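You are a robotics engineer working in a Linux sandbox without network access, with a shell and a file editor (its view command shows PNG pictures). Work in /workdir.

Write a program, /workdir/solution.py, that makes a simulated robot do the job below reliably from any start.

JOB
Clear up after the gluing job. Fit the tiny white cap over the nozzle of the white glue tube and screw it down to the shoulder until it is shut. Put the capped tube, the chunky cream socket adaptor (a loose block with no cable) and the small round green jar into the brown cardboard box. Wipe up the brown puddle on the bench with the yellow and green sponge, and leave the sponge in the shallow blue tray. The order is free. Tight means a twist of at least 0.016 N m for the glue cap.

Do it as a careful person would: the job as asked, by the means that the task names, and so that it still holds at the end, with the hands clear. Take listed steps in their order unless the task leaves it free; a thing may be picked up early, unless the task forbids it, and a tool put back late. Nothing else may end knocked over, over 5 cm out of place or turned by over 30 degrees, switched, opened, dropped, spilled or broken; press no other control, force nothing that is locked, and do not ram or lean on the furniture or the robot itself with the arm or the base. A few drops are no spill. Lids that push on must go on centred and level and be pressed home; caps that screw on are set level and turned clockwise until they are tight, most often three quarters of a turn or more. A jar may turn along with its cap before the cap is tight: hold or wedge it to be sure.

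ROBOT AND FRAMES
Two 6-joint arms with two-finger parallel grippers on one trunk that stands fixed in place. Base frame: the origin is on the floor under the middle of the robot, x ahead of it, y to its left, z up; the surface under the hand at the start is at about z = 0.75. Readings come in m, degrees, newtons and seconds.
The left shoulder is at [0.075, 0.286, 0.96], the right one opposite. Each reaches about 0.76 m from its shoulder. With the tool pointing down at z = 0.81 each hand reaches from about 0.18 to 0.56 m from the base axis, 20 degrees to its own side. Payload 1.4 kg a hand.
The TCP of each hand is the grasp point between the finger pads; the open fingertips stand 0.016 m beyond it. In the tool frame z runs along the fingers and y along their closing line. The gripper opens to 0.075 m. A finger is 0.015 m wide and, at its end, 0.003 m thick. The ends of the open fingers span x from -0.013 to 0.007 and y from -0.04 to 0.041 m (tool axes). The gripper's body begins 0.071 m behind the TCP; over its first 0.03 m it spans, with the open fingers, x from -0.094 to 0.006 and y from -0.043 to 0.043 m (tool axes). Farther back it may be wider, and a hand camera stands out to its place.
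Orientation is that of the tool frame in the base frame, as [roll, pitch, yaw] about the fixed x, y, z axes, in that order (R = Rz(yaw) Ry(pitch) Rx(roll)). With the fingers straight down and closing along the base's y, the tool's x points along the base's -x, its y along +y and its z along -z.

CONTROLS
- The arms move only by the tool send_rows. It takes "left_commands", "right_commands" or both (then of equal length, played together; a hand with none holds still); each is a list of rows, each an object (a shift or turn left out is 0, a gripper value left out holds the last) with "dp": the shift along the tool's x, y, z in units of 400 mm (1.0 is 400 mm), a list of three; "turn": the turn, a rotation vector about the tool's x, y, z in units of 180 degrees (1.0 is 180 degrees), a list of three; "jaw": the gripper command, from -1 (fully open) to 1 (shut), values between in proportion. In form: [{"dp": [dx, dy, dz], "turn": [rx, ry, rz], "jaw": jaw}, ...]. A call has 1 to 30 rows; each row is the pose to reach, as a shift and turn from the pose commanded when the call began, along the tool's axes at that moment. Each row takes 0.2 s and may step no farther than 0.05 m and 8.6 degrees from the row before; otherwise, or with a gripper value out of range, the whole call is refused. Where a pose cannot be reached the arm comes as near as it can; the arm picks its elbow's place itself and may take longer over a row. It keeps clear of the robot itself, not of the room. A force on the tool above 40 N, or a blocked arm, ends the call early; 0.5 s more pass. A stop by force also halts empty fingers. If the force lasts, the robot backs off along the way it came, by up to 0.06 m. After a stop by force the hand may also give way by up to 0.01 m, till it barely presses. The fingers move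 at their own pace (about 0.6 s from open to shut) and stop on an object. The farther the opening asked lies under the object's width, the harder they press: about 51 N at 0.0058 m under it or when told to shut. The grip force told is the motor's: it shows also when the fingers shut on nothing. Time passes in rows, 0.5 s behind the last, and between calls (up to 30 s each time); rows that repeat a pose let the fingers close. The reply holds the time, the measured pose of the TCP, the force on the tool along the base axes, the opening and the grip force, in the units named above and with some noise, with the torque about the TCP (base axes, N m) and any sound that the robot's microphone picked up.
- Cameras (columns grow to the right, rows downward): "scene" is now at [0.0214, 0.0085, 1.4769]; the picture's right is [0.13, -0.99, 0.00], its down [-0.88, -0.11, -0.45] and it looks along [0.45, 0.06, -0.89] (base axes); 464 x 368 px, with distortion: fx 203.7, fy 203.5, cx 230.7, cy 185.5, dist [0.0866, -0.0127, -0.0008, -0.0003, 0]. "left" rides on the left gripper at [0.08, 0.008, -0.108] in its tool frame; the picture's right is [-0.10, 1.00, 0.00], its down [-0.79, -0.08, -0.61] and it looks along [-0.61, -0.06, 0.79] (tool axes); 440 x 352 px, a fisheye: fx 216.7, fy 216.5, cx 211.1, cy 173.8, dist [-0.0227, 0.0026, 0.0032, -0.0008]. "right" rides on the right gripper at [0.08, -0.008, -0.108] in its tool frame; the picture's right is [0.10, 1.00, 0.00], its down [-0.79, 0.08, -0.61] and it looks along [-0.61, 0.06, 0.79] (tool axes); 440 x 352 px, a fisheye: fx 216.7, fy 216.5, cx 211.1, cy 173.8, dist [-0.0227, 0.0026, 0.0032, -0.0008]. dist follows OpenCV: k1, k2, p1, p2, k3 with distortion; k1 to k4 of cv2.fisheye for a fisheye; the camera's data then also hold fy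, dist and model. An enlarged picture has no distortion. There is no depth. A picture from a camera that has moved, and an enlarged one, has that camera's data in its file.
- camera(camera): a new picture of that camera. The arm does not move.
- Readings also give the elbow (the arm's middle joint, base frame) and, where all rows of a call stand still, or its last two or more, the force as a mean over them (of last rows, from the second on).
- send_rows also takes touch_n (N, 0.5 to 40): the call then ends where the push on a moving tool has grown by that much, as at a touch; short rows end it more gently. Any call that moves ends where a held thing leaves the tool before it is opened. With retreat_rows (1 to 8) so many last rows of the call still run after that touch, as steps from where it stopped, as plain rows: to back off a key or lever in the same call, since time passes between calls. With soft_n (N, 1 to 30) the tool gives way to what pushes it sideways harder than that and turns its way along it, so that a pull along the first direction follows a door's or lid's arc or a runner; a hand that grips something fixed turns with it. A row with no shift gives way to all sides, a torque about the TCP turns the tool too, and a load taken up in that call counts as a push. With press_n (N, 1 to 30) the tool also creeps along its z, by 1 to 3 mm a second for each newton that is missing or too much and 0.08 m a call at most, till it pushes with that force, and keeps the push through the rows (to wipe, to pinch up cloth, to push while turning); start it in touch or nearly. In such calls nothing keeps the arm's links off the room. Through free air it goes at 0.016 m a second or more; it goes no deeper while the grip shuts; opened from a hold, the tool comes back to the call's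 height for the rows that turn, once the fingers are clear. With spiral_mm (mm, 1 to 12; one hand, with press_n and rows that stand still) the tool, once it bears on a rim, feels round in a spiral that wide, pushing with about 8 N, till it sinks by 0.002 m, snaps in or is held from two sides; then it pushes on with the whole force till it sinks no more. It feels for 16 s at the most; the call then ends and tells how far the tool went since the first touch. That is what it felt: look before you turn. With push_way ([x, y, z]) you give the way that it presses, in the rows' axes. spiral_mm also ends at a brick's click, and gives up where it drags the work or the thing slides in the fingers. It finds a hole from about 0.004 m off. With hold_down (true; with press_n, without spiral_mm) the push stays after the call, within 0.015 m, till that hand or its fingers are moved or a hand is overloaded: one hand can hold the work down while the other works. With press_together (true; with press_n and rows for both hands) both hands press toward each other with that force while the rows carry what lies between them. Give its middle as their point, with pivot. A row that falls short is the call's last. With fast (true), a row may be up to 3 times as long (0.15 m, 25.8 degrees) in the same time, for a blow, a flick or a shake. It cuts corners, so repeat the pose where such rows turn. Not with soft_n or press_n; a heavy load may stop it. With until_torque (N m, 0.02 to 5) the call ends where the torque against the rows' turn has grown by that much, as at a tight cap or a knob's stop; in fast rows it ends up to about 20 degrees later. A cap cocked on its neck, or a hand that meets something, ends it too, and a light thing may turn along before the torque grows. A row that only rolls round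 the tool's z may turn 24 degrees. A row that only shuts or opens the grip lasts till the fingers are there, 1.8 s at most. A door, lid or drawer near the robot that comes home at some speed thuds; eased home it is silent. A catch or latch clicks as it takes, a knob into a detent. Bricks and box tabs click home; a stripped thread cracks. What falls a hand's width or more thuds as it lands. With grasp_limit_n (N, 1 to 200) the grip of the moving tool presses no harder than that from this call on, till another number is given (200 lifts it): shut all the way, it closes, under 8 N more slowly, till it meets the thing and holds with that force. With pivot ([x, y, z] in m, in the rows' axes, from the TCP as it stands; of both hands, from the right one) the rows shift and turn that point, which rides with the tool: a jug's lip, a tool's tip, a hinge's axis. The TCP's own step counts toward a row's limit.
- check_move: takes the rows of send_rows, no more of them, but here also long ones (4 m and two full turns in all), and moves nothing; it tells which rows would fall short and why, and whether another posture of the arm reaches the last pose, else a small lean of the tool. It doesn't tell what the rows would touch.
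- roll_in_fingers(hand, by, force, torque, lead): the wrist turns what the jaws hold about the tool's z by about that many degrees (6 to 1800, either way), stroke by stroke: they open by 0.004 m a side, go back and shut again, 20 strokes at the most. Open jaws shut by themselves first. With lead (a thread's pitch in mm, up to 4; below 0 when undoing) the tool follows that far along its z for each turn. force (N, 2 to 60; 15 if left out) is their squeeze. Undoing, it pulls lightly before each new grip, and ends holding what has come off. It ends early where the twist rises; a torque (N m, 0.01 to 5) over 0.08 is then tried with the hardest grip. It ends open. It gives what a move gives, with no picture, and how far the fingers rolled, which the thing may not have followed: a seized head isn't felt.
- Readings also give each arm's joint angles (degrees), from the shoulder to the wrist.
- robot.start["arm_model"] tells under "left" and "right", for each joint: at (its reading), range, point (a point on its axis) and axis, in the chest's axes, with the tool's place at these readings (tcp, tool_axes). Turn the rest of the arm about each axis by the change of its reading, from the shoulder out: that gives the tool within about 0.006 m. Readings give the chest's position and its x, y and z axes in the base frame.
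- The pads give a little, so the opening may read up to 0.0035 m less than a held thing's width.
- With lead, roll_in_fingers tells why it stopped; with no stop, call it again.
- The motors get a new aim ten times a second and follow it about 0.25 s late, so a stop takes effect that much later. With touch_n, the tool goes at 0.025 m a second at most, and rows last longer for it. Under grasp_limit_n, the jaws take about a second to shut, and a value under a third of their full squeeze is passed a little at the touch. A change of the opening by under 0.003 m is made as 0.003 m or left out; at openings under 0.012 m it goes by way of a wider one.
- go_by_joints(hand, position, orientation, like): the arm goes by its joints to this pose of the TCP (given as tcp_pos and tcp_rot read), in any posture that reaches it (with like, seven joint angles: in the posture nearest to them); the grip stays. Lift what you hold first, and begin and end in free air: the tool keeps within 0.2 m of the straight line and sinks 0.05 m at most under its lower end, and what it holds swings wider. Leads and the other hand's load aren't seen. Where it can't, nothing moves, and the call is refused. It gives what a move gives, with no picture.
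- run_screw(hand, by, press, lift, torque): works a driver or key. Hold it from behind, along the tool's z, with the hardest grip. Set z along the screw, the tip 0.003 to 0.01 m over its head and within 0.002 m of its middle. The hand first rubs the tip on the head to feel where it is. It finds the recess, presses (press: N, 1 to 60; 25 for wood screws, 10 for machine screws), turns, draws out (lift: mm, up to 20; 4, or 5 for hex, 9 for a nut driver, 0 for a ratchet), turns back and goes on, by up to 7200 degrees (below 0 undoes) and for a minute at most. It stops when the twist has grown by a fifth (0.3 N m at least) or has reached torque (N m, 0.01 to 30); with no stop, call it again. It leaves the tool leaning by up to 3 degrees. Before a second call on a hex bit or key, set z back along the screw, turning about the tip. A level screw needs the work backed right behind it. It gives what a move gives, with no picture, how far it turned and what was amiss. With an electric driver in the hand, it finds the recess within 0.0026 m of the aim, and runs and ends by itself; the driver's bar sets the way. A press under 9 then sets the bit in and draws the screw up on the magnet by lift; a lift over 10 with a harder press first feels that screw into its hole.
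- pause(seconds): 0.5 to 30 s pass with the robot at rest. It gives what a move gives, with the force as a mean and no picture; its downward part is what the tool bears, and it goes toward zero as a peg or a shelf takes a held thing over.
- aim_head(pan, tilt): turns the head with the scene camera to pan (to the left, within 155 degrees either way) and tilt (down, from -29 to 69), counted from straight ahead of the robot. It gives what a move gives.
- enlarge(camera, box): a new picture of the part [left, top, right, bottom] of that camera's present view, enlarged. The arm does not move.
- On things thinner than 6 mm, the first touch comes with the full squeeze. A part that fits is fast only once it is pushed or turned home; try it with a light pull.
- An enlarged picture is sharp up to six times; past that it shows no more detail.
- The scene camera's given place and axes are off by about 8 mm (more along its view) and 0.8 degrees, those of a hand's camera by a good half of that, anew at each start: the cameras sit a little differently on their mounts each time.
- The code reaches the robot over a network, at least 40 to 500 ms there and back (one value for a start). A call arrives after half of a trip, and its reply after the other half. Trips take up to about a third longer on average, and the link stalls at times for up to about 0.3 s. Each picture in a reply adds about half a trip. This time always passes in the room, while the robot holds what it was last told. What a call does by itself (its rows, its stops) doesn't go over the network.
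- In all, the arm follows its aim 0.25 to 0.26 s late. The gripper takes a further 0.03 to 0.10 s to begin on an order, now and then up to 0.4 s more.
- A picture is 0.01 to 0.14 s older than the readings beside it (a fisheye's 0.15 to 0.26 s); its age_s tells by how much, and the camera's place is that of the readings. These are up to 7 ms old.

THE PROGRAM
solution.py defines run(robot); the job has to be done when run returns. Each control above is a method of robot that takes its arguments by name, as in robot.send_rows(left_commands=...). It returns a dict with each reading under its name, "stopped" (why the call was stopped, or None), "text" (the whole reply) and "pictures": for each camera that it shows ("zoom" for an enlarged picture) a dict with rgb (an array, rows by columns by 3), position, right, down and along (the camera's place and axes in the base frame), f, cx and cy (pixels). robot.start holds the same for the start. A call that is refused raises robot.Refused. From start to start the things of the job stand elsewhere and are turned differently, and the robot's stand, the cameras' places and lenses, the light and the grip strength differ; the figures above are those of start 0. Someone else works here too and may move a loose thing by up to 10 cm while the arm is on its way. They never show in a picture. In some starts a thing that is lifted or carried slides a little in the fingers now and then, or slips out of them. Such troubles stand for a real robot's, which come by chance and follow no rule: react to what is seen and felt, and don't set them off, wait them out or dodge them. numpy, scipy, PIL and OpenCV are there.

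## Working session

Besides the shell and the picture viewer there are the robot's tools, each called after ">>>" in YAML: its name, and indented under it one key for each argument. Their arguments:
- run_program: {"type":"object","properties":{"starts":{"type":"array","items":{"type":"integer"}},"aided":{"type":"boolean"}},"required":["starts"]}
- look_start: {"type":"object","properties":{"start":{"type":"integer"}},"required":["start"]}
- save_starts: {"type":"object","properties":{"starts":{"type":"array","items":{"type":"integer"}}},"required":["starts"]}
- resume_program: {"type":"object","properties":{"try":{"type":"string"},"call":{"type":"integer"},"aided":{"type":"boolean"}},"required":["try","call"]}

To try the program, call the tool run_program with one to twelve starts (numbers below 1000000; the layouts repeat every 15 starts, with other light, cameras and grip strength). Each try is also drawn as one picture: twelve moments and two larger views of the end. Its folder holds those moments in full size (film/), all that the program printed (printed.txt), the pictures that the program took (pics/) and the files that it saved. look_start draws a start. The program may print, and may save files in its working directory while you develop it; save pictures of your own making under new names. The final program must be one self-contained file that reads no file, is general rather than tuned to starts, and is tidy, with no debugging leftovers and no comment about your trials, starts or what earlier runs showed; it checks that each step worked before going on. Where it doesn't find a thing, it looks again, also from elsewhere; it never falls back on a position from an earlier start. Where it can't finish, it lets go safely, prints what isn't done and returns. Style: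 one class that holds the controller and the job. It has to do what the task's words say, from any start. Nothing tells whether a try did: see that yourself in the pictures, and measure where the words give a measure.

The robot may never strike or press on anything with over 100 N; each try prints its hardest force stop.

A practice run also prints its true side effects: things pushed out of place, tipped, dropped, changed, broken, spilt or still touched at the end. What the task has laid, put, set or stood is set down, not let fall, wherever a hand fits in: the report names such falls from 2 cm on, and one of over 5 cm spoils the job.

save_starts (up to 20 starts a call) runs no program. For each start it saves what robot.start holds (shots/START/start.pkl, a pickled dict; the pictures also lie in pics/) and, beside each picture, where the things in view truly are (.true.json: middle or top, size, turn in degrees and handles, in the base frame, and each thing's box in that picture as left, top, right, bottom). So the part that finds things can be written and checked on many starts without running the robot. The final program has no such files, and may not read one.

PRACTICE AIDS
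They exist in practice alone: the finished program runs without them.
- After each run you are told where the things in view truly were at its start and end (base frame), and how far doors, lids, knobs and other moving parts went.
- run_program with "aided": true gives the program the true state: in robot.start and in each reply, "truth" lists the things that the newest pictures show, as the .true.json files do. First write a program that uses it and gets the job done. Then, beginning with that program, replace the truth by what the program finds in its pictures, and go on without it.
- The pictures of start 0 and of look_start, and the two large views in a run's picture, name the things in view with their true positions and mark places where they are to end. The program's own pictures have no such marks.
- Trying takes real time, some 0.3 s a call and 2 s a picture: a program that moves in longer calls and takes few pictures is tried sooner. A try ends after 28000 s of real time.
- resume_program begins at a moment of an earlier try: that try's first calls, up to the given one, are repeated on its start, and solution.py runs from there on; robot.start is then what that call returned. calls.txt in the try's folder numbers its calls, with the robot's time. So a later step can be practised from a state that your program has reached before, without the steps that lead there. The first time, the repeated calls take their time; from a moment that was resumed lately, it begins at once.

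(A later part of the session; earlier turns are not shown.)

View /tmp/a.png

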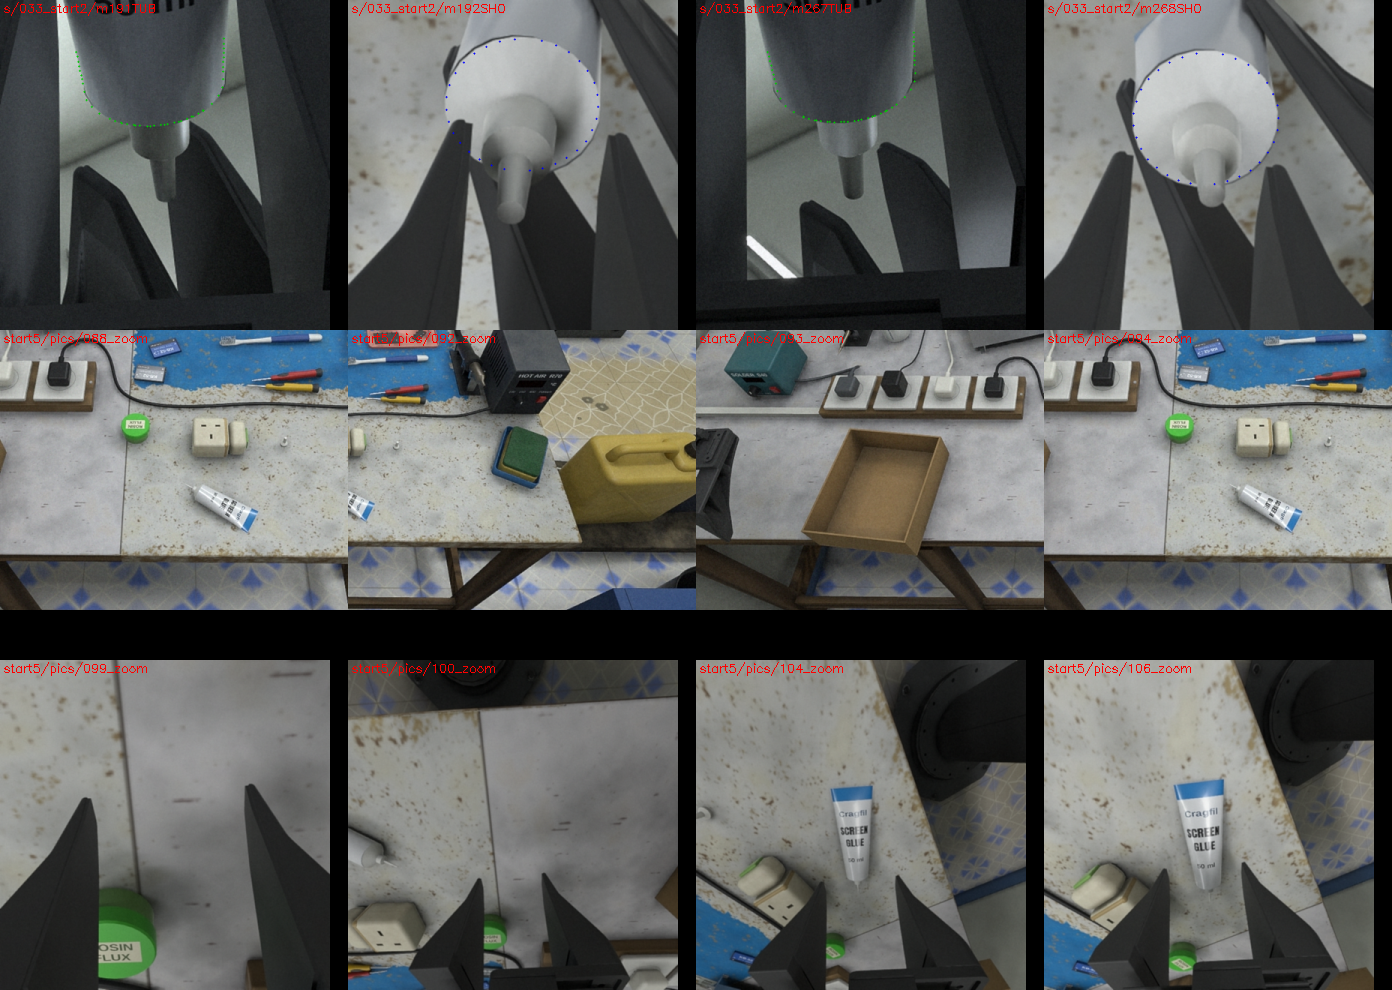

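```bash
cd /workdir/dev; ls; wc -l p*_*.py; cat p0_head.py
```

```text
base.py
data.py
dev.py
e1.py
e10.py
e11.py
e12.py
e13.py
e14.py
e2.py
e3.py
e4.py
e5.py
e6.py
e7.py
e8.py
e9.py
e_rs.py
geo.py
kin.py
lg.sh
lib.py
mk.sh
mos.py
old
old2
p0_head.py
p1_core.py
p2_fing.py
p3_move.py
p4_plan.py
p5_hand.py
p6_wipe.py
p7_cap.py
p8_run.py
rs.sh
sm.py
sub.py
t1.py
t2.py
t3.py
t4.py
t5.py
x_common.py
x_mate.py
  416 p0_head.py
  190 p1_core.py
  128 p2_fing.py
   81 p3_move.py
   90 p4_plan.py
  151 p5_hand.py
   38 p6_wipe.py
  169 p7_cap.py
   50 p8_run.py
 1313 total
"""Clears a repair bench after a gluing job: caps the glue tube, boxes three things and wipes up a puddle.

Poses are (position, rotation matrix) pairs. The head camera's top view of the bench defines the working frame.
The arms' own readings are some degrees off, so each hand is located in that frame by matching what its camera
sees of the bench against the top view.
"""
from collections import namedtuple
from types import SimpleNamespace

import cv2
import numpy as np
from scipy import ndimage, optimize
from scipy.spatial.transform import Rotation

HANDS = ('left', 'right')
CARGO = ('tube', 'adaptor', 'jar')
BENCH = 0.75
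AREA = (0.20, 0.72, -0.58, 0.56)
PIXEL = 0.0008
REACH = 0.6
UP = np.array([0.0, 0.0, 1.0])
DOWN = np.diag([-1.0, 1.0, -1.0])
ORIGIN = SimpleNamespace(pos=np.zeros(3), yaw=0.0)
PARK = {'left': (np.array([0.22, 0.47, 1.0]), DOWN), 'right': (np.array([0.22, -0.50, 1.0]), DOWN)}
FULL_OPENING = 0.075
TIP = 0.016
JOINT_LAG = np.radians([0.2, 0.68, 0.32, 0.25, 0.34, 0.3])
JOINT_SAG = np.radians([0.0, -0.1, -0.04, 0.0, 0.0, 0.0])
# How far off the joints' zeros, the place and turn of the working frame and the turn of a hand's camera may be.
DOUBT = np.r_[np.radians([1, 1, 1.5, 3, 3, 3]), 0.012, 0.012, 0.008, np.radians([0.8] * 3 + [0.6] * 3)]
SIZE = {'tube': (0.114, 0.039, 0.026), 'cap': (0.012, 0.012, 0.019), 'adaptor': (0.084, 0.054, 0.038),
        'jar': (0.046, 0.046, 0.026), 'sponge': (0.09, 0.06, 0.032), 'tray': (0.11, 0.08, 0.018), 'box': (0.2, 0.17, 0.06),
        'upright': (0.15, 0.05, 0.16)}
# Log colours against the bench's white (red less green, green less blue, brightness), and how far each may stray.
COLOURS = {'green': ((-0.65, 0.8, -0.5), (0.33, 0.38, 0.7)), 'moss': ((-0.48, 0.31, -0.95), (0.24, 0.2, 0.6)),
           'blue': ((-0.46, -0.36, -0.7), (0.33, 0.22, 1.1)), 'azure': ((-0.8, -0.4, -0.6), (0.45, 0.22, 0.7)),
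           'card': ((0.19, 0.34, -0.75), (0.11, 0.17, 0.9)), 'cream': ((0.035, 0.16, -0.15), (0.08, 0.11, 1.0)),
           'black': ((0.0, 0.0, -2.2), (0.3, 0.3, 1.3)), 'dark': ((0.05, 0.1, -1.8), (0.5, 0.6, 1.3)), 'tan': ((0.14, 0.36, -0.45), (0.1, 0.17, 0.6)),
           'brown': ((0.38, 0.68, -1.0), (0.22, 0.36, 0.7))}
# Each thing's coloured parts, in millimetres: middle along and across, length, width (0: round), foot and top.
PARTS = {'jar': [('green', 0, 0, 45, 0, 15, 25)], 'sponge': [('moss', 0, 0, 92, 62, 29, 31)],
         'tray': [('blue', 0, 0, 109, 79, 0, 18)], 'box': [('card', 0, 0, 200, 170, 0, 60)],
         'tube': [('azure', -51, 0, 9, 38, 2.5, 2.5), ('print', -13.5, 0, 19, 21, 15.5, 15.5)],
         'adaptor': [('cream', -15, 0, 54, 52, 2, 36), ('tan', 7, 0, 4, 50, 37, 37), ('dark', -27.6, 10.6, 7.6, 3.6, 36, 36),
                     ('dark', -5.6, 10.6, 7.6, 3.6, 36, 36), ('dark', -16.6, -10, 4, 9, 36, 36)]}
LEAST_MATCH = {'jar': 0.4, 'sponge': 0.5, 'tray': 0.5, 'box': 0.35, 'tube': 0.38, 'adaptor': 0.3, 'cap': 0.6}
# Where along a thing and how high over its foot the fingertips go, the opening on the way in, the squeeze, and the
# least and the greatest width in a good hold.
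Grip = namedtuple('Grip', 'along height opening force least most')
GRIPS = {'sponge': Grip(0.0, 0.012, 0.075, 8, 0.02, 0.059), 'jar': Grip(0.0, 0.007, 0.07, 15, 0.039, 0.051),
         'adaptor': Grip(-0.003, 0.009, 0.075, 18, 0.045, 0.06), 'tube': Grip(0.005, 0.004, 0.06, 20, 0.022, 0.038),
         'cap': Grip(0.0, 0.0085, 0.025, 15, 0.003, 0.012)}
STATION = np.array([0.38, -0.13, 0.86])
TUBE_RIM, TUBE_AXIS = np.array([0.035, 0.0, 0.013]), np.array([0.99, 0.0, 0.14])
NECK_TOP = 0.0094
CAP_SUNK = 0.0048
CAP_LOOSE, CAP_SHUT, PITCH = 0.0074, 0.0054, 0.002
TIGHT_TWIST = 0.035
SHOULDER = [('rim', -1, 0, 12.8, -175, -15), ('rim', -1, 0, 12.8, 5, 165)]
NOZZLE_ABOVE = SHOULDER + [('rim', 1, 5.9, 4.4, -70, 70), ('rim', -1, 9.4, 4.4, -80, 80), ('wall', 1, 12, 1.15, 22, 0.75)]
TUBE_BELOW = [('rim', 0, 0, 12.7, -85, 85), ('rim', 0, 0, 12.7, -40, 40), ('wall', 0, -8, 13.2, -1, 12.8)]
NOZZLE_BELOW = TUBE_BELOW + [('wall', 0, 16, 1.0, 22.5, 0.72), ('rim', 0, 23.1, 0.7, -50, 50)]
CAP_STANDING = [('rim', -1, 4.2, 5.65, -140, 140), ('rim', -1, 19, 2.0, -180, 158), ('rim', 1, 7.1, 2.5, -80, 80),
                ('wall', 1, 8, 2.5, 17, 2.1)]
CAP_HELD = [('rim', 0, 0, 5.65, -75, 75), ('rim', 0, 23.8, 2.0, -180, 158)]
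CAP_SIDE = [('wall', 0, 0.5, 5.65, 8.5, 5.65), ('rim', 0, 9, 5.65, -80, 80), ('rim', 0, 0, 5.65, -80, 80)]
CAP_MOUTH = [('rim', 1, 0, 4.45, -180, -10), ('rim', 1, 0, 4.45, 0, 170), ('wall', 0, 0.5, 5.65, 8.5, 5.65),
             ('rim', 0, 9, 5.65, -80, 80)]


def unit(v):
    v = np.asarray(v, float)
    return v / np.linalg.norm(v, axis=-1, keepdims=True)


def rotation(vector):
    return Rotation.from_rotvec(np.reshape(vector, (-1, 3))).as_matrix().reshape(np.shape(vector) + (3,))


def rotvec(matrix):
    return Rotation.from_matrix(np.reshape(matrix, (-1, 3, 3))).as_rotvec().reshape(np.shape(matrix)[:-1])


def turn(axis, degrees):
    return rotation(unit(axis) * np.radians(degrees)[..., None])


def heading(degrees):
    return turn(UP, degrees)[..., 0]


def frame(z, x):
    """The rotation with this z axis whose x axis lies nearest to x."""
    z = unit(z)
    x = unit(np.asarray(x, float) - z * np.dot(x, z))
    return np.array([x, np.cross(z, x), z]).T


def make_view(picture):
    axes = np.array([picture['right'], picture['down'], picture['along']]).T
    lens = np.array([[picture['f'], 0, picture['cx']], [0, picture.get('fy', picture['f']), picture['cy']], [0, 0, 1.0]])
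    return SimpleNamespace(rgb=picture['rgb'], pos=np.array(picture['position'], float), lens=lens,
                           rot=Rotation.from_matrix(axes).as_matrix(), model=picture.get('model'),
                           dist=np.array(picture.get('dist', np.zeros(4)), float))


def placed(view, pos, rot):
    return SimpleNamespace(**{**vars(view), 'pos': pos, 'rot': rot})


def project(view, points):
    points = np.asarray(points, float)
    local = (points.reshape(-1, 3) - view.pos) @ view.rot
    k = view.dist
    if view.model == 'fisheye':
        r = np.hypot(local[:, 0], local[:, 1]) + 1e-12
        t = np.arctan2(r, local[:, 2])
        xy = local[:, :2] * (t * np.polyval([k[3], k[2], k[1], k[0], 1], t * t) / r)[:, None]
    else:
        xy = local[:, :2] / np.maximum(local[:, 2:], 1e-6)
        if view.model:
            r2 = np.minimum((xy ** 2).sum(1), 4)
            xy = xy * np.polyval([k[1], k[0], 1], r2)[:, None]
    return (xy * np.diag(view.lens)[:2] + view.lens[:2, 2]).reshape(points.shape[:-1] + (2,))


def rays(view, pixels):
    pixels = np.asarray(pixels, float)
    undistort = cv2.fisheye.undistortPoints if view.model == 'fisheye' else cv2.undistortPoints
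    flat = undistort(np.ascontiguousarray(pixels.reshape(-1, 1, 2)), view.lens, view.dist).reshape(-1, 2)
    return unit(np.c_[flat, np.ones(len(flat))] @ view.rot.T).reshape(pixels.shape[:-1] + (3,))


def on_plane(view, pixels, height):
    ray = rays(view, pixels)
    return view.pos + ray * (height - view.pos[2]) / ray[..., 2:]


def plan_points(pixels, area=AREA, pixel=PIXEL, height=BENCH):
    pixels = np.asarray(pixels, float)
    return np.stack([area[1] - pixels[..., 1] * pixel, area[3] - pixels[..., 0] * pixel,
                     np.full(pixels.shape[:-1], height)], -1)


def plan_pixels(points, area=AREA, pixel=PIXEL):
    points = np.asarray(points, float)
    return np.stack([area[3] - points[..., 1], area[1] - points[..., 0]], -1) / pixel


def top_view(view, area=AREA, pixel=PIXEL, height=BENCH, image=None):
    """The picture (or an image made from it) laid onto a level plane, and the mask of the part that it covers."""
    rows, cols = round((area[1] - area[0]) / pixel), round((area[3] - area[2]) / pixel)
    grid = np.stack(np.meshgrid(np.arange(cols), np.arange(rows)), -1)
    uv = project(view, plan_points(grid, area, pixel, height)).astype(np.float32)
    seen = (uv > 1).all(-1) & (uv < np.array(view.rgb.shape[1::-1]) - 2).all(-1)
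    uv[~seen] = -9
    return cv2.remap(view.rgb if image is None else image, uv[..., 0], uv[..., 1], cv2.INTER_CUBIC), seen


def gray(rgb):
    return cv2.cvtColor(rgb, cv2.COLOR_RGB2GRAY)


def sample(image, pixels):
    """The image's values at these pixels (any array shape, last axis u and v)."""
    flat = np.float32(pixels).reshape(-1, pixels.shape[-2], 2)
    values = cv2.remap(image, flat[..., 0], flat[..., 1], cv2.INTER_LINEAR, borderMode=cv2.BORDER_REPLICATE)
    return values.reshape(pixels.shape[:-1] + image.shape[2:])


def search(score, start, spread, rounds=14, count=300):
    """Maximises a score, which takes one parameter set per row, by narrowing a cloud of guesses."""
    random = np.random.default_rng(0)
    mean, cover = np.array(start, float), np.diag(np.square(spread))
    best, top = mean, -np.inf
    for _ in range(rounds):
        guesses = mean + random.standard_normal((count, len(mean))) @ np.linalg.cholesky(cover).T
        guesses[0], guesses[1] = best, mean
        values = score(guesses)
        order = np.argsort(-values)[:count // 10]
        best, top = guesses[order[0]], values[order[0]]
        mean = guesses[order].mean(0)
        cover = 0.3 * cover + 0.7 * np.cov(guesses[order].T)
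    return best, float(top)


def log_gray(view, blur):
    return cv2.GaussianBlur(np.log(np.float32(gray(view.rgb)) + 8), (0, 0), blur)


def contrast(view, image, points, outward, gap):
    """How much higher the image is just outside each edge point than just inside it."""
    return sample(image, project(view, points + outward * gap)) - sample(image, project(view, points - outward * gap))


def round_body(view, base, axis, shape, count=16):
    """Edge points, their outward directions and their signs for bodies of revolution, one per row of base and axis.

    A shape lists its edges in millimetres. A rim is (height, radius, from, to), in degrees from the side that faces
    the camera; a wall is (height, radius, height, radius) and gives both sides of the outline. The sign is 1 where
    the outside is the brighter, -1 where it is the darker and 0 where it may be either.
    """
    side = unit(np.cross(axis, view.pos - base))[:, None]
    base, axis = base[:, None], axis[:, None]
    front = np.cross(side, axis)
    points, outward, signs = [], [], []
    for kind, sign, *sizes in shape:
        if kind == 'rim':
            angle = np.radians(np.linspace(sizes[2], sizes[3], count))[:, None]
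            radial = np.cos(angle) * front + np.sin(angle) * side
            points.append(base + (sizes[0] * axis + sizes[1] * radial) / 1000)
            across = unit(np.cross(np.cross(axis, radial), points[-1] - view.pos))
            outward.append(across * np.sign((across * radial).sum(-1, keepdims=True)))
        else:
            profile = np.tile(np.linspace(sizes[:2], sizes[2:], count // 2), (2, 1)) / 1000
            outward.append(np.repeat([1, -1], count // 2)[:, None] * side)
            points.append(base + profile[:, :1] * axis + profile[:, 1:] * outward[-1])
        signs += [sign] * count
    return np.concatenate(points, 1), np.concatenate(outward, 1), np.array(signs)


def edge_match(view, image, points, outward, signs, gap, scale=0.12):
    step = np.tanh(contrast(view, image, points, outward, gap) / scale)
    return np.where(signs, signs * step, np.abs(step) * 1.3 - 0.3).mean(-1)


def fit_round(view, shape, base, axis, spread, tilt, gaps=(0.001, 0.0003), scale=0.12):
    """Lays a body of revolution onto the picture, near a guess. Returns its base, its axis and the match, up to 1.

    The spread is the guess's uncertainty along the base axes, or a matrix whose rows are its main directions.
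    """
    reach = spread if np.ndim(spread) == 2 else np.diag(np.broadcast_to(spread, 3))
    lean = frame(axis, view.rot[:, 0])[:, :2].T * np.radians(np.broadcast_to(tilt, 2))[:, None]
    change, width, count = np.zeros(5), 1.0, 1500

    def score(changes):
        edges = round_body(view, base + changes[:, :3] @ reach, unit(axis + changes[:, 3:] @ lean), shape)
        return edge_match(view, image, *edges, gap, scale) - 0.004 * (changes ** 2).sum(1)

    for gap in gaps:
        image = log_gray(view, 0.5 * gap * view.lens[0, 0] / np.linalg.norm(view.pos - base))
        narrow = np.minimum(width / np.maximum(np.linalg.norm(reach, axis=1), 1e-9), 1)
        change, quality = search(score, change, np.r_[narrow, [1.0 if width == 1 else 0.5] * 2], 10, count)
        width, count = gap, 300
    return base + change[:3] @ reach, unit(axis + change[3:] @ lean), quality


def overhead(image, pos):
    """A top view of the bench, made from pictures taken at one place, as the picture of a camera there."""
    focal, middle = (pos[2] - BENCH) / PIXEL, plan_pixels(pos)
    return SimpleNamespace(rgb=image, pos=pos, rot=frame(-UP, (0, -1, 0)), model=None, dist=np.zeros(4),
                           lens=np.array([[focal, 0, middle[0]], [0, focal, middle[1]], [0, 0, 1]]))


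def tones(view):
    image = np.log(np.float32(view.rgb) + 8)
    light = image.mean(-1)
    low, high = np.percentile(light, (75, 95))
    image -= np.median(image[(light >= low) & (light <= high)], 0)
    return np.dstack([image[..., 0] - image[..., 1], image[..., 1] - image[..., 2], image.mean(-1)])


def likeness(view, colour):
    """How like this colour each pixel is, from 0 to 1."""
    known = vars(view).setdefault('likeness', {})
    if colour == 'print' and colour not in known:
        strokes = cv2.morphologyEx(tones(view)[..., 2], cv2.MORPH_BLACKHAT, np.ones((7, 7)))
        known[colour] = cv2.morphologyEx(np.clip(strokes * 3 - 0.6, 0, 1), cv2.MORPH_CLOSE, np.ones((9, 9)))
    if colour not in known:
        middle, stray = np.float32(COLOURS[colour])
        known[colour] = 1 / (1 + (((cv2.GaussianBlur(tones(view), (0, 0), 0.7) - middle) / stray) ** 2).sum(-1) ** 3)
    return known[colour]


def blurred(view, image, pos, size):
    return cv2.GaussianBlur(image, (0, 0), size * view.lens[0, 0] / ((pos - view.pos) @ view.rot[:, 2]))


def outline(part):
    """Points round a part's top, in its thing's frame, and their outward directions."""
    x, y, length, width, _, top = np.array(part[1:]) / 1000
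    if not width:
        outward = heading(np.arange(0, 360, 10))
        return (x, y, top) + outward * length / 2, outward
    count = round(20 * length / (length + width))
    outward = np.repeat(heading(np.arange(0, 360, 90)), [20 - count, count] * 2, 0)
    along = np.concatenate([np.linspace(-0.85, 0.85, n + 2)[1:-1] * (n + 1) / n for n in [20 - count, count] * 2])
    return (x, y, top) + (outward + along[:, None] * np.cross(UP, outward)) * (length / 2, width / 2, 0), outward


def fit_thing(view, name, pos, yaw, seen=None):
    """Lays a thing's coloured parts onto the picture, near a guess. Returns it, with the match (up to 1).

    Edges count only where the mask of the seen part, if there is one, is set.
    """
    parts = [(*outline(part), (part[6] - part[5]) / 1000, min(part[3], part[4] or part[3]) / 2000) for part in PARTS[name]]

    def score(changes):
        total, rot = 1.0, np.swapaxes(turn(UP, yaw + changes[:, 2]), 1, 2)
        for (points, outward, height, half), image in zip(parts, images):
            points = pos + changes[:, None, :3] * (1, 1, 0) + (1 + changes[:, None, 3:]) * points @ rot
            outward = outward @ rot
            points[..., 2] -= height * (((view.pos - points) * outward).sum(-1) > 0)
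            inside, outside = project(view, points - outward * min(gap, half)), project(view, points + outward * gap)
            step = sample(image, inside) - sample(image, outside)
            if seen is not None:
                weight = sample(seen, inside) * sample(seen, outside)
                step = step * weight / np.maximum(weight.mean(-1, keepdims=True), 0.35)
            total = total * (np.maximum(step.mean(-1), 0) + 0.02)
        return total ** (1 / len(parts)) - 20 * changes[:, 3] ** 2

    change, reach = np.zeros(4), np.array([0.008, 0.008, 12, 0.01])
    for gap, count in ((0.006, 600), (0.002, 200)):
        images = [blurred(view, likeness(view, part[0]), pos, min(gap, sizes[3]) / 2) for part, sizes in zip(PARTS[name], parts)]
        change, match = search(score, change, reach, 8, count)
        reach = np.minimum(reach, (0.003, 0.003, 4, 1))
    return SimpleNamespace(pos=pos + change[:3] * (1, 1, 0), yaw=yaw + change[2], match=match)


def scan(view, name, height=BENCH, count=3):
    """Rough places and turns at which the picture looks like a thing, anywhere on the bench."""
    pixel, yaws, total = 0.003, np.arange(0, 360 if len(PARTS[name]) > 1 else 180, 10), 1.0
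    half = int(np.hypot(*SIZE[name][:2]) / 2 / pixel) + 6
    grid = np.stack(np.meshgrid(*[np.arange(half, -half - 1, -1) * pixel] * 2, [0], indexing='ij'), -1)[:, :, 0]
    for colour, *sizes in PARTS[name]:
        x, y, length, width, *levels = np.array(sizes) / 1000
        image, scores = cv2.GaussianBlur(likeness(view, colour), (0, 0), 1.5), []
        layer = np.minimum(*[top_view(view, pixel=pixel, height=height + level, image=image)[0] for level in levels])
        for yaw in yaws:
            beyond = (np.abs((grid @ turn(UP, yaw))[..., :2] - (x, y)) - (length / 2, (width or length) / 2)).max(-1)
            inside = np.clip(0.5 - beyond / pixel, 0, 1)
            around = (beyond < 0.012) * (1 - inside)
            scores.append(cv2.filter2D(layer, -1, np.float32(inside / inside.sum() - around / around.sum())))
        total = total * (np.maximum(scores, 0) + 0.02)
    best, found = total.max(0), []
    for _ in range(count):
        row, col = np.unravel_index(best.argmax(), best.shape)
        found.append((plan_points((col, row), pixel=pixel, height=height), float(yaws[total[:, row, col].argmax()])))
        cv2.circle(best, (int(col), int(row)), 10, -1.0, -1)
    return found


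def locate(view, name, height=BENCH):
    """The best sight of a thing anywhere in the picture, or None."""
    best = max((fit_thing(view, name, *guess) for guess in scan(view, name, height)), key=lambda thing: thing.match)
    return best if best.match > LEAST_MATCH[name] else None


def carried(pos, yaw, local_pos, local_rot):
    """A pose that is given in a thing's frame, in the working frame. Takes one or many of each."""
    rot = turn(UP, yaw)
    return pos + (rot @ local_pos[..., None])[..., 0], rot @ local_rot


def footprint(name):
    """Points round a thing's foot, in its own frame."""
    length, width = np.multiply(SIZE[name][:2], 1000)
    points = outline((None, 0, 0, length, width * (length != width), 0, 0))[0][::2]
    return points if length == width else np.r_[points, corners(name, ORIGIN)[::2]]


def corners(name, thing):
    signs = np.array([(x, y, z) for x in (-0.5, 0.5) for y in (-0.5, 0.5) for z in (0, 1)])
    return thing.pos + (signs * SIZE[name]) @ turn(UP, thing.yaw).T


def covered(plan, things):
    """The mask of the parts of the top view that these things hide."""
    mask = np.zeros(plan.rgb.shape[:2], np.uint8)
    for name, thing in things.items():
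        cv2.fillConvexPoly(mask, cv2.convexHull(np.int32(project(plan, corners(name, thing)))), 1)
    return mask


def bare_bench(plan):
    """The mask of the largest pale and colourless patch of the top view."""
    pale = np.uint8((np.abs(tones(plan) - (0, 0, -0.1)) < (0.1, 0.14, 0.45)).all(-1))
    pale[:round((AREA[1] - REACH) / PIXEL)] = 0
    _, labels, stats, _ = cv2.connectedComponentsWithStats(cv2.medianBlur(pale, 11), connectivity=4)
    bare = labels == 1 + stats[1:, cv2.CC_STAT_AREA].argmax()
    _, labels, stats, _ = cv2.connectedComponentsWithStats(np.uint8(~bare))
    return np.uint8(bare | (stats[labels, cv2.CC_STAT_AREA] * PIXEL ** 2 < 0.0005))


def specks(plan, mask, count):
    """Places of small colourless marks on the bench; its brown stains cancel out."""
    shade = cv2.GaussianBlur(tones(plan) @ np.float32((1.2, 1.2, 1)), (0, 0), 0.8)
    level = np.uint8(np.clip(170 + 100 * shade, 0, 255))
    relief = np.float32(level) - cv2.medianBlur(level, 31)
    strength = cv2.GaussianBlur(np.maximum(relief, 0), (0, 0), 5) * cv2.GaussianBlur(np.maximum(-relief, 0), (0, 0), 5) * mask
    found = []
    for _ in range(count):
        row, col = np.unravel_index(strength.argmax(), strength.shape)
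        found.append(plan_points((col, row)))
        cv2.circle(strength, (int(col), int(row)), 20, 0.0, -1)
    return found


def hand_points(opening):
    """Points on the outside of a hand, in its tool frame."""
    points = [(x, side * (opening / 2 + thick), z) for side in (1, -1)
              for z, thick, span in ((0.015, 0.003, (-0.004, 0.007)), (0.0, 0.006, (-0.013, 0.005)),
                                     (-0.02, 0.009, (-0.03, 0.0)), (-0.045, 0.012, (-0.055, -0.008))) for x in span]
    points += [(x, y, z) for x in (-0.094, -0.044, 0.006) for y in (-0.046, 0, 0.046) for z in (-0.071, -0.11)]
    points += [(x, y, z) for x, z in ((0.07, -0.098), (0.1, -0.125), (-0.044, -0.2)) for y in (-0.025, 0.025)]
    return np.array(points)


def block_distance(points, name, thing):
    """Distances from the block that a thing takes up, or from the walls of the box and the tray."""
    size = np.array(SIZE[name])
    beyond = np.abs((points - thing.pos - UP * size[2] / 2) @ turn(UP, thing.yaw)) - size / 2
    if name in ('box', 'tray'):
        inside = beyond[..., :2].max(-1, keepdims=True)
        beyond[..., :2] = np.where(inside < 0, [1, 0] * (-inside - 0.004), beyond[..., :2])
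    return np.linalg.norm(np.maximum(beyond, 0), axis=-1) + np.minimum(beyond.max(-1), 0)
```

```bash
cd /workdir/dev; cat p1_core.py p2_fing.py
```

```text
class Job:
    def __init__(self, robot):
        self.robot = robot
        self.state = dict(robot.start)
        self.command = {hand: self.reading(hand) for hand in HANDS}
        self.jaw = {hand: -1.0 for hand in HANDS}
        self.offset = {hand: (np.zeros(3), np.eye(3)) for hand in HANDS}
        self.lag = {hand: JOINT_LAG for hand in HANDS}
        self.arm = {hand: self.arm_model(hand) for hand in HANDS}
        self.eye = {hand: make_view(robot.start['pictures'][hand]) for hand in HANDS}
        self.mount = {}
        for hand, view in self.eye.items():
            pos, rot = self.reading(hand)
            self.mount[hand] = (rot.T @ (view.pos - pos), rot.T @ view.rot)
        self.sift = cv2.SIFT_create(contrastThreshold=0.01)
        self.sightings = {hand: [] for hand in HANDS}
        self.head = None
        self.things = {}
        self.packed = {}
        self.tight = False
        self.load = {hand: None for hand in HANDS}

    # ---- arms

    def call(self, control, **arguments):
        reply = getattr(self.robot, control)(**arguments)
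        self.state.update(reply)
        return reply

    def reading(self, hand):
        rot = Rotation.from_euler('xyz', self.state[hand + '_tcp_rot'], degrees=True).as_matrix()
        return np.array(self.state[hand + '_tcp_pos'], float), rot

    def pose(self, hand):
        """Where the tool is in the working frame."""
        (pos, rot), (shift, twist) = self.reading(hand), self.offset[hand]
        return pos + shift, rot @ twist

    def as_read(self, hand, pos, rot):
        shift, twist = self.offset[hand]
        return np.asarray(pos, float) - shift, rot @ twist.T

    def width(self, hand):
        return self.state[hand + '_width']

    def arm_model(self, hand):
        model, chest = self.state['arm_model'][hand], np.array(self.state['chest position'])
        at, limits, points, axes = (np.delete(np.array(model[key]), 2, 0) for key in ('at', 'range', 'point', 'axis'))
        limits[2, 0] = 27.0
        return SimpleNamespace(at=np.radians(at), limits=np.radians(limits), points=points + chest, axes=unit(axes),
                               pos=model['tcp'] + chest,
                               rot=Rotation.from_matrix(np.array(model['tool_axes']).T).as_matrix())

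    def forward(self, hand, angles):
        """The tool's position and rotation, and each joint's point and axis, for one or many sets of angles."""
        arm, points, axes = self.arm[hand], [], []
        steps = rotation((angles - arm.at)[..., None] * arm.axes)
        rot, shift = np.broadcast_to(np.eye(3), angles.shape[:-1] + (3, 3)), 0.0
        for joint, (point, axis) in enumerate(zip(arm.points, arm.axes)):
            points.append(rot @ point + shift)
            axes.append(rot @ axis)
            rot = rot @ steps[..., joint, :, :]
            shift = points[-1] - rot @ point
        return rot @ arm.pos + shift, rot @ arm.rot, np.stack(points, -2), np.stack(axes, -2)

    def inverse(self, hand, pos, rot, angles):
        """Joint angles, near the given ones, at which the tool reads so, and whether they get there."""
        for _ in range(25):
            at, now, points, axes = self.forward(hand, angles)
            error = np.concatenate([pos - at, 0.2 * rotvec(rot @ np.swapaxes(now, -1, -2))], -1)
            reached = np.linalg.norm(error, axis=-1) < 5e-5
            if reached.all():
                break
            effect = np.concatenate([np.cross(axes, at[..., None, :] - points), 0.2 * axes], -1)
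            step = np.linalg.solve(effect @ np.swapaxes(effect, -1, -2) + 1e-5 * np.eye(6), effect @ error[..., None])[..., 0]
            step *= 0.5 / np.maximum(np.abs(step).max(-1, keepdims=True), 0.5)
            angles = np.clip(angles + step, *self.arm[hand].limits.T)
        return angles, reached

    def solve(self, hand, pos, rot):
        """Joint angles for one or many working-frame poses, and whether each is within reach."""
        pos, rot = self.as_read(hand, pos, rot)
        out = pos - 0.2 * rot[..., 2] - 0.044 * rot[..., 0] - self.arm[hand].points[0]
        bearing = np.arctan2(out[..., 1], out[..., 0])
        roll = (bearing - np.arctan2(rot[..., 1, 1], rot[..., 0, 1]) + 1.5 * np.pi) % (2 * np.pi) - np.pi
        seed = np.radians([0, 45, 80, 45, 90, 0]) + np.zeros(bearing.shape + (6,))
        mirror = self.arm[hand].axes[0, 2]
        seed[..., 0], seed[..., 5] = mirror * bearing, mirror * np.clip(roll, -2, 2)
        return self.inverse(hand, pos, rot, seed)

    def angles(self, hand):
        """The joint angles at which the arm's model gives the tool's reading."""
        return self.inverse(hand, *self.reading(hand), np.radians(np.delete(self.state[hand + '_joint angles'], 2)))[0]

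    def flaws(self, hand, angles):
        """How the tool's place and turn change with each of the errors in DOUBT."""
        pos, rot, points, axes = self.forward(hand, angles)
        none, each = np.zeros((3, 3)), np.eye(3)
        return np.block([[np.cross(axes, pos - points).T, each, none, none], [axes.T, none, each, rot]])

    def expect(self, hand, angles):
        """Sets the hand's offset to what its sightings so far foretell at these joint angles."""
        effects, seen = [np.diag(1 / DOUBT)], [np.zeros(len(DOUBT))]
        for then, error in self.sightings[hand]:
            weight = np.repeat([500, 170], 3) / (0.3 + np.linalg.norm(angles - then))
            effects.append(self.flaws(hand, then) * weight[:, None])
            seen.append(error * weight)
        error = self.flaws(hand, angles) @ np.linalg.lstsq(np.concatenate(effects), np.concatenate(seen), rcond=None)[0]
        self.offset[hand] = error[:3], rotation(error[3:] @ self.forward(hand, angles)[1])

    def play(self, hand, path, **options):
        """Sends a hand along a list of (position, rotation, jaw), given as readings. Tells whether a torque ended it."""
        for first in range(0, len(path), 30):
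            (origin, axes), part = self.command[hand], path[first:first + 30]
            rows = [dict(dp=(axes.T @ (pos - origin) / 0.4).tolist(), turn=(rotvec(axes.T @ rot) / np.pi).tolist(),
                         jaw=float(jaw)) for pos, rot, jaw in part]
            reply = self.call('send_rows', **{hand + '_commands': rows}, **options)
            short = 'out of reach' in reply['text'] and 'row %d:' % len(rows) in reply['text']
            self.command[hand], self.jaw[hand] = self.reading(hand) if short else part[-1][:2], part[-1][2]
            if reply['stopped']:
                self.command = {each: self.reading(each) for each in HANDS}
            if reply['stopped'] and 'until_torque' in options and 'torque' in reply['stopped']:
                return True
            if reply['stopped']:
                raise RuntimeError('the %s hand stopped: %s' % (hand, reply['stopped']))
        return False

    # ---- cameras

    def zoom(self, camera, box):
        return make_view(self.call('enlarge', camera=camera, box=[int(round(v)) for v in box])['pictures']['zoom'])

    def head_zoom(self, points):
        """An enlarged head picture that holds these points."""
        uv = project(self.head, points)
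        middle, half = (uv.min(0) + uv.max(0)) / 2, max(np.ptp(uv, axis=0).max() / 2, 38)
        size = np.array(self.head.rgb.shape[1::-1])
        return self.zoom('scene', np.r_[np.maximum(middle - half, 0), np.minimum(middle + half, size)])

    def hand_view(self, hand, target, half):
        """An enlarged picture of a hand's camera round a point, placed in the working frame."""
        whole = placed(self.eye[hand], *self.camera_pose(hand))
        size = np.array(whole.rgb.shape[1::-1])
        middle = np.clip(project(whole, target), half, size - half)
        return placed(self.zoom(hand, np.r_[middle - half, middle + half]), *self.camera_pose(hand))

    def camera_pose(self, hand):
        (pos, rot), (place, axes) = self.pose(hand), self.mount[hand]
        return pos + rot @ place, rot @ axes

    def register(self, hand, view):
        """Corrects the hand's pose, and the view's with it, by the bench marks that the view shows."""
        image, seen = top_view(view)
        if seen.sum() < 5000:
            return False
        keys, descriptors = self.sift.detectAndCompute(gray(image), cv2.erode(np.uint8(seen), np.ones((7, 7))))
        if len(keys) < 20:
            return False
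        points = plan_points([key.pt for key in keys])
        near = np.flatnonzero(((self.landmarks > points.min(0) - 0.04) & (self.landmarks < points.max(0) + 0.04)).all(1))
        pairs = cv2.BFMatcher().knnMatch(descriptors, self.descriptors[near], k=2)
        pairs = np.array([(p[0].queryIdx, near[p[0].trainIdx]) for p in pairs
                          if len(p) == 2 and p[0].distance < 0.85 * p[1].distance]).reshape(-1, 2).astype(int)
        points, marks = points[pairs[:, 0]], self.landmarks[pairs[:, 1]]
        close = np.linalg.norm(points - marks, axis=1) < 0.06
        if close.sum() < 20:
            return False
        points, marks = points[close], marks[close]
        agree = cv2.findHomography(points[:, :2], marks[:, :2], cv2.RANSAC, 0.0009)[1].ravel() > 0
        if agree.sum() < 20:
            return False
        local, marks = (points[agree] - view.pos) @ view.rot, marks[agree]

        def misfit(change):
            ray = local @ (cv2.Rodrigues(change[3:])[0] @ view.rot).T
            pos = view.pos + change[:3]
            hit = pos + ray * (BENCH - pos[2]) / ray[:, 2:]
            return np.r_[(hit - marks)[:, :2].ravel() / 0.0004, change[:3] / 0.01, change[3:] / 0.05]

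        change = optimize.least_squares(misfit, np.zeros(6), loss='soft_l1', x_scale=0.01).x
        if np.linalg.norm(change[:3]) > 0.055 or np.linalg.norm(change[3:]) > 0.2 or np.median(np.abs(misfit(change))) > 1.5:
            return False
        view.pos, view.rot = view.pos + change[:3], cv2.Rodrigues(change[3:])[0] @ view.rot
        (place, axes), (pos, rot) = self.mount[hand], self.reading(hand)
        tool = view.rot @ axes.T
        self.offset[hand] = (view.pos - tool @ place - pos, rot.T @ tool)
        self.sightings[hand].append((self.angles(hand), np.r_[self.offset[hand][0], rotvec(tool @ rot.T)]))
        self.matched = int(agree.sum())
        return True

    def fit_fingers(self, hand, view):
        """The shift of the hand's camera, in tool axes, that lays the fingertips' outline onto the picture."""
        points, outward = [], []
        for sign in (1, -1):
            face = np.array([0.0, sign * (self.width(hand) / 2 + 0.0004), TIP])
            for first, last, normal in (((6.5, 0, 0), (-3, 0, 0), (0, -1, 0)),
                                        ((7.1, 0.3, 0), (7.1, 1.0, 0), (1, 0, 0)),
                                        ((7.6, 1.3, 0), (7.6, 2.1, 0), (1, 0, 0)),
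                                        ((6.8, 3.15, 0), (5.5, 3.8, 0), (0.45, 0.9, 0))):
                points.append(face + np.linspace(first, last, 8) * (0.001, 0.001 * sign, 0.001))
                outward += [np.multiply(normal, (1, sign, 1))] * 8
        points, outward = np.concatenate(points), np.array(outward)
        view, shift = placed(view, *self.mount[hand]), np.zeros(3)
        for gap, spread, count in ((0.0012, 0.004, 1500), (0.0004, 0.0007, 300)):
            image = log_gray(view, gap * 2000)
            shift, quality = search(lambda s: np.tanh(contrast(view, image, points - s[:, None], outward, gap) / 0.6).mean(1),
                                    shift, [spread] * 3, count=count)
        return shift, quality

    def survey(self):
        """Parks the arms, makes the top view of the bench and finds the things and the free room in it."""
        for hand in HANDS:
            self.park(hand)
        if self.head is None:
            self.call('aim_head', pan=0, tilt=58)
            self.head = make_view(self.call('camera', camera='scene')['pictures']['scene'])
        image, edges = None, np.linspace(AREA[2], AREA[3], 4)
        for index in (0, 2, 1):
            tile, seen = top_view(self.head_zoom([(x, y, BENCH) for x in (AREA[0] + 0.04, AREA[1]) for y in edges[index:index + 2]]))
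            image = tile if image is None else np.where(seen[..., None], tile, image)
        self.plan = overhead(image, self.head.pos)
        self.find_things()
        bare = bare_bench(self.plan) * (1 - covered(self.plan, self.things))
        self.room = cv2.distanceTransform(bare, cv2.DIST_L2, 3) * PIXEL
        keys, self.descriptors = self.sift.detectAndCompute(gray(image), bare)
        self.landmarks = plan_points([key.pt for key in keys])
        dark = cv2.morphologyEx(np.uint8(tones(self.plan)[..., 2] < -0.8), cv2.MORPH_OPEN, np.ones((45, 45)))
        dark[round((AREA[1] - 0.5) / PIXEL):] = 0
        dark[np.maximum(likeness(self.plan, 'card'), likeness(self.plan, 'moss')) + likeness(self.plan, 'blue') > 0.3] = 0
        self.to_tall = cv2.distanceTransform(1 - cv2.morphologyEx(dark, cv2.MORPH_OPEN, np.ones((31, 31))), cv2.DIST_L2, 3) * PIXEL
        self.find_cap()
        self.find_puddle(bare)

    def find_things(self):
        old, self.things = self.things, {name: thing for name in PARTS for thing in [locate(self.plan, name)] if thing}
        if 'box' in old and 'box' in self.things:
            self.things['box'].yaw -= 180 * round((self.things['box'].yaw - old['box'].yaw) / 180)
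        sponge, tube = self.things.get('sponge'), self.things.get('tube')
        if sponge:
            tray = fit_thing(self.plan, 'tray', sponge.pos, sponge.yaw, 1 - np.float32(covered(self.plan, {'sponge': sponge})))
            if tray.match > 0.6:
                self.things['tray'] = tray
        adaptor = self.things.get('adaptor')
        if tube and 'adaptor' not in self.packed:
            raised = self.head.pos + (tube.pos - self.head.pos) * (1 - SIZE['adaptor'][2] / (self.head.pos[2] - BENCH))
            if not adaptor or np.linalg.norm((raised - adaptor.pos)[:2]) < 0.025:
                tube = self.things['tube'] = fit_thing(self.plan, 'tube', raised, tube.yaw)
                self.things['adaptor'] = SimpleNamespace(pos=np.r_[tube.pos[:2], BENCH], yaw=tube.yaw)
        for name in CARGO:
            self.note_packing(name)
        self.place_packed()

    def inside(self, name, container):
        """Whether a thing lies within the walls of the box or the tray."""
        if name not in self.things or container not in self.things:
            return False
        thing, around = self.things[name], self.things[container]
        points = (thing.pos + footprint(name) @ turn(UP, thing.yaw).T - around.pos) @ turn(UP, around.yaw)
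        return bool((np.abs(points) < np.array(SIZE[container]) / 2 + 0.002)[:, :2].all())

    def note_packing(self, name):
        thing, box = self.things.get(name), self.things.get('box')
        if self.inside(name, 'box'):
            self.packed[name] = (thing.pos - box.pos) @ turn(UP, box.yaw), thing.yaw - box.yaw
        elif thing and box and getattr(thing, 'match', 0) > LEAST_MATCH[name] + 0.15:
            self.packed.pop(name, None)

    def place_packed(self):
        box = self.things.get('box')
        for name, (pos, yaw) in self.packed.items() if box else ():
            self.things[name] = SimpleNamespace(pos=box.pos + turn(UP, box.yaw) @ pos, yaw=box.yaw + yaw)

    def find_cap(self):
        fits = [fit_round(self.plan, CAP_STANDING, pos, UP, (0.004, 0.004, 0), 0, (0.0015, 0.0008))
                for pos in specks(self.plan, self.room > 0.006, 14)]
        pos, _, match = max(fits, key=lambda fit: fit[2])
        if match > LEAST_MATCH['cap']:
            self.things['cap'] = SimpleNamespace(pos=pos, yaw=0.0, match=match)

    def find_puddle(self, bare):
        """Notes the points of the brown patches that lie on the bench and are wider than its stains."""
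        wet = (likeness(self.plan, 'brown') > 0.5) * (1 - covered(self.plan, self.things))
        labels, count = ndimage.label(cv2.morphologyEx(wet, cv2.MORPH_OPEN, np.ones((7, 7))))
        self.puddle = np.zeros((0, 3))
        for label in range(1, count + 1):
            patch = np.uint8(labels == label)
            border = cv2.dilate(patch, np.ones((25, 25))) > cv2.dilate(patch, np.ones((13, 13)))
            if bare[border].mean() > 0.6:
                self.puddle = np.r_[self.puddle, plan_points(np.argwhere(patch)[:, ::-1])]

    def look(self, hand, target=None):
        """A picture of the hand's camera, whole or enlarged round a point, by which the hand's pose is corrected."""
        if target is None:
            view = placed(make_view(self.call('camera', camera=hand)['pictures'][hand]), *self.camera_pose(hand))
        else:
            view = self.hand_view(hand, target, 130)
        self.register(hand, view)
        return view

    def calibrate(self, hand):
        """Finds where the hand's camera sits, by the fingertips against a bare part of the bench."""
        grid = plan_points(np.argwhere(self.room[::25, ::25] > 0.02)[:, ::-1] * 25)
        spots = grid + UP * 0.06
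        marks = (np.linalg.norm(grid[:, None, :2] - self.landmarks[:, :2], axis=-1) < 0.07).sum(1)
        behind = np.min([sample(self.room, plan_pixels(grid + (0.035, side, 0))[None])[0] for side in (-0.04, 0.04)], 0)
        cost = self.strain(hand, spots, np.broadcast_to(DOWN, (len(spots), 3, 3)), 0.05) - np.minimum(behind, 0.02) * 100 - np.minimum(marks, 300) / 300
        for _ in range(3):
            spot = spots[cost.argmin()]
            self.travel(hand, spot, DOWN, 0.05)
            self.grip(hand, 0.05)
            shift, match = self.fit_fingers(hand, self.hand_view(hand, self.pose(hand)[0], 75))
            if match > 0.6:
                self.mount[hand] = (self.mount[hand][0] + shift, self.mount[hand][1])
                if self.register(hand, self.hand_view(hand, spot - UP * 0.06, 130)):
                    return
            cost += 3 * (np.linalg.norm(spots - spot, axis=1) < 0.04)
        raise RuntimeError('the %s hand could not be located' % hand)
```

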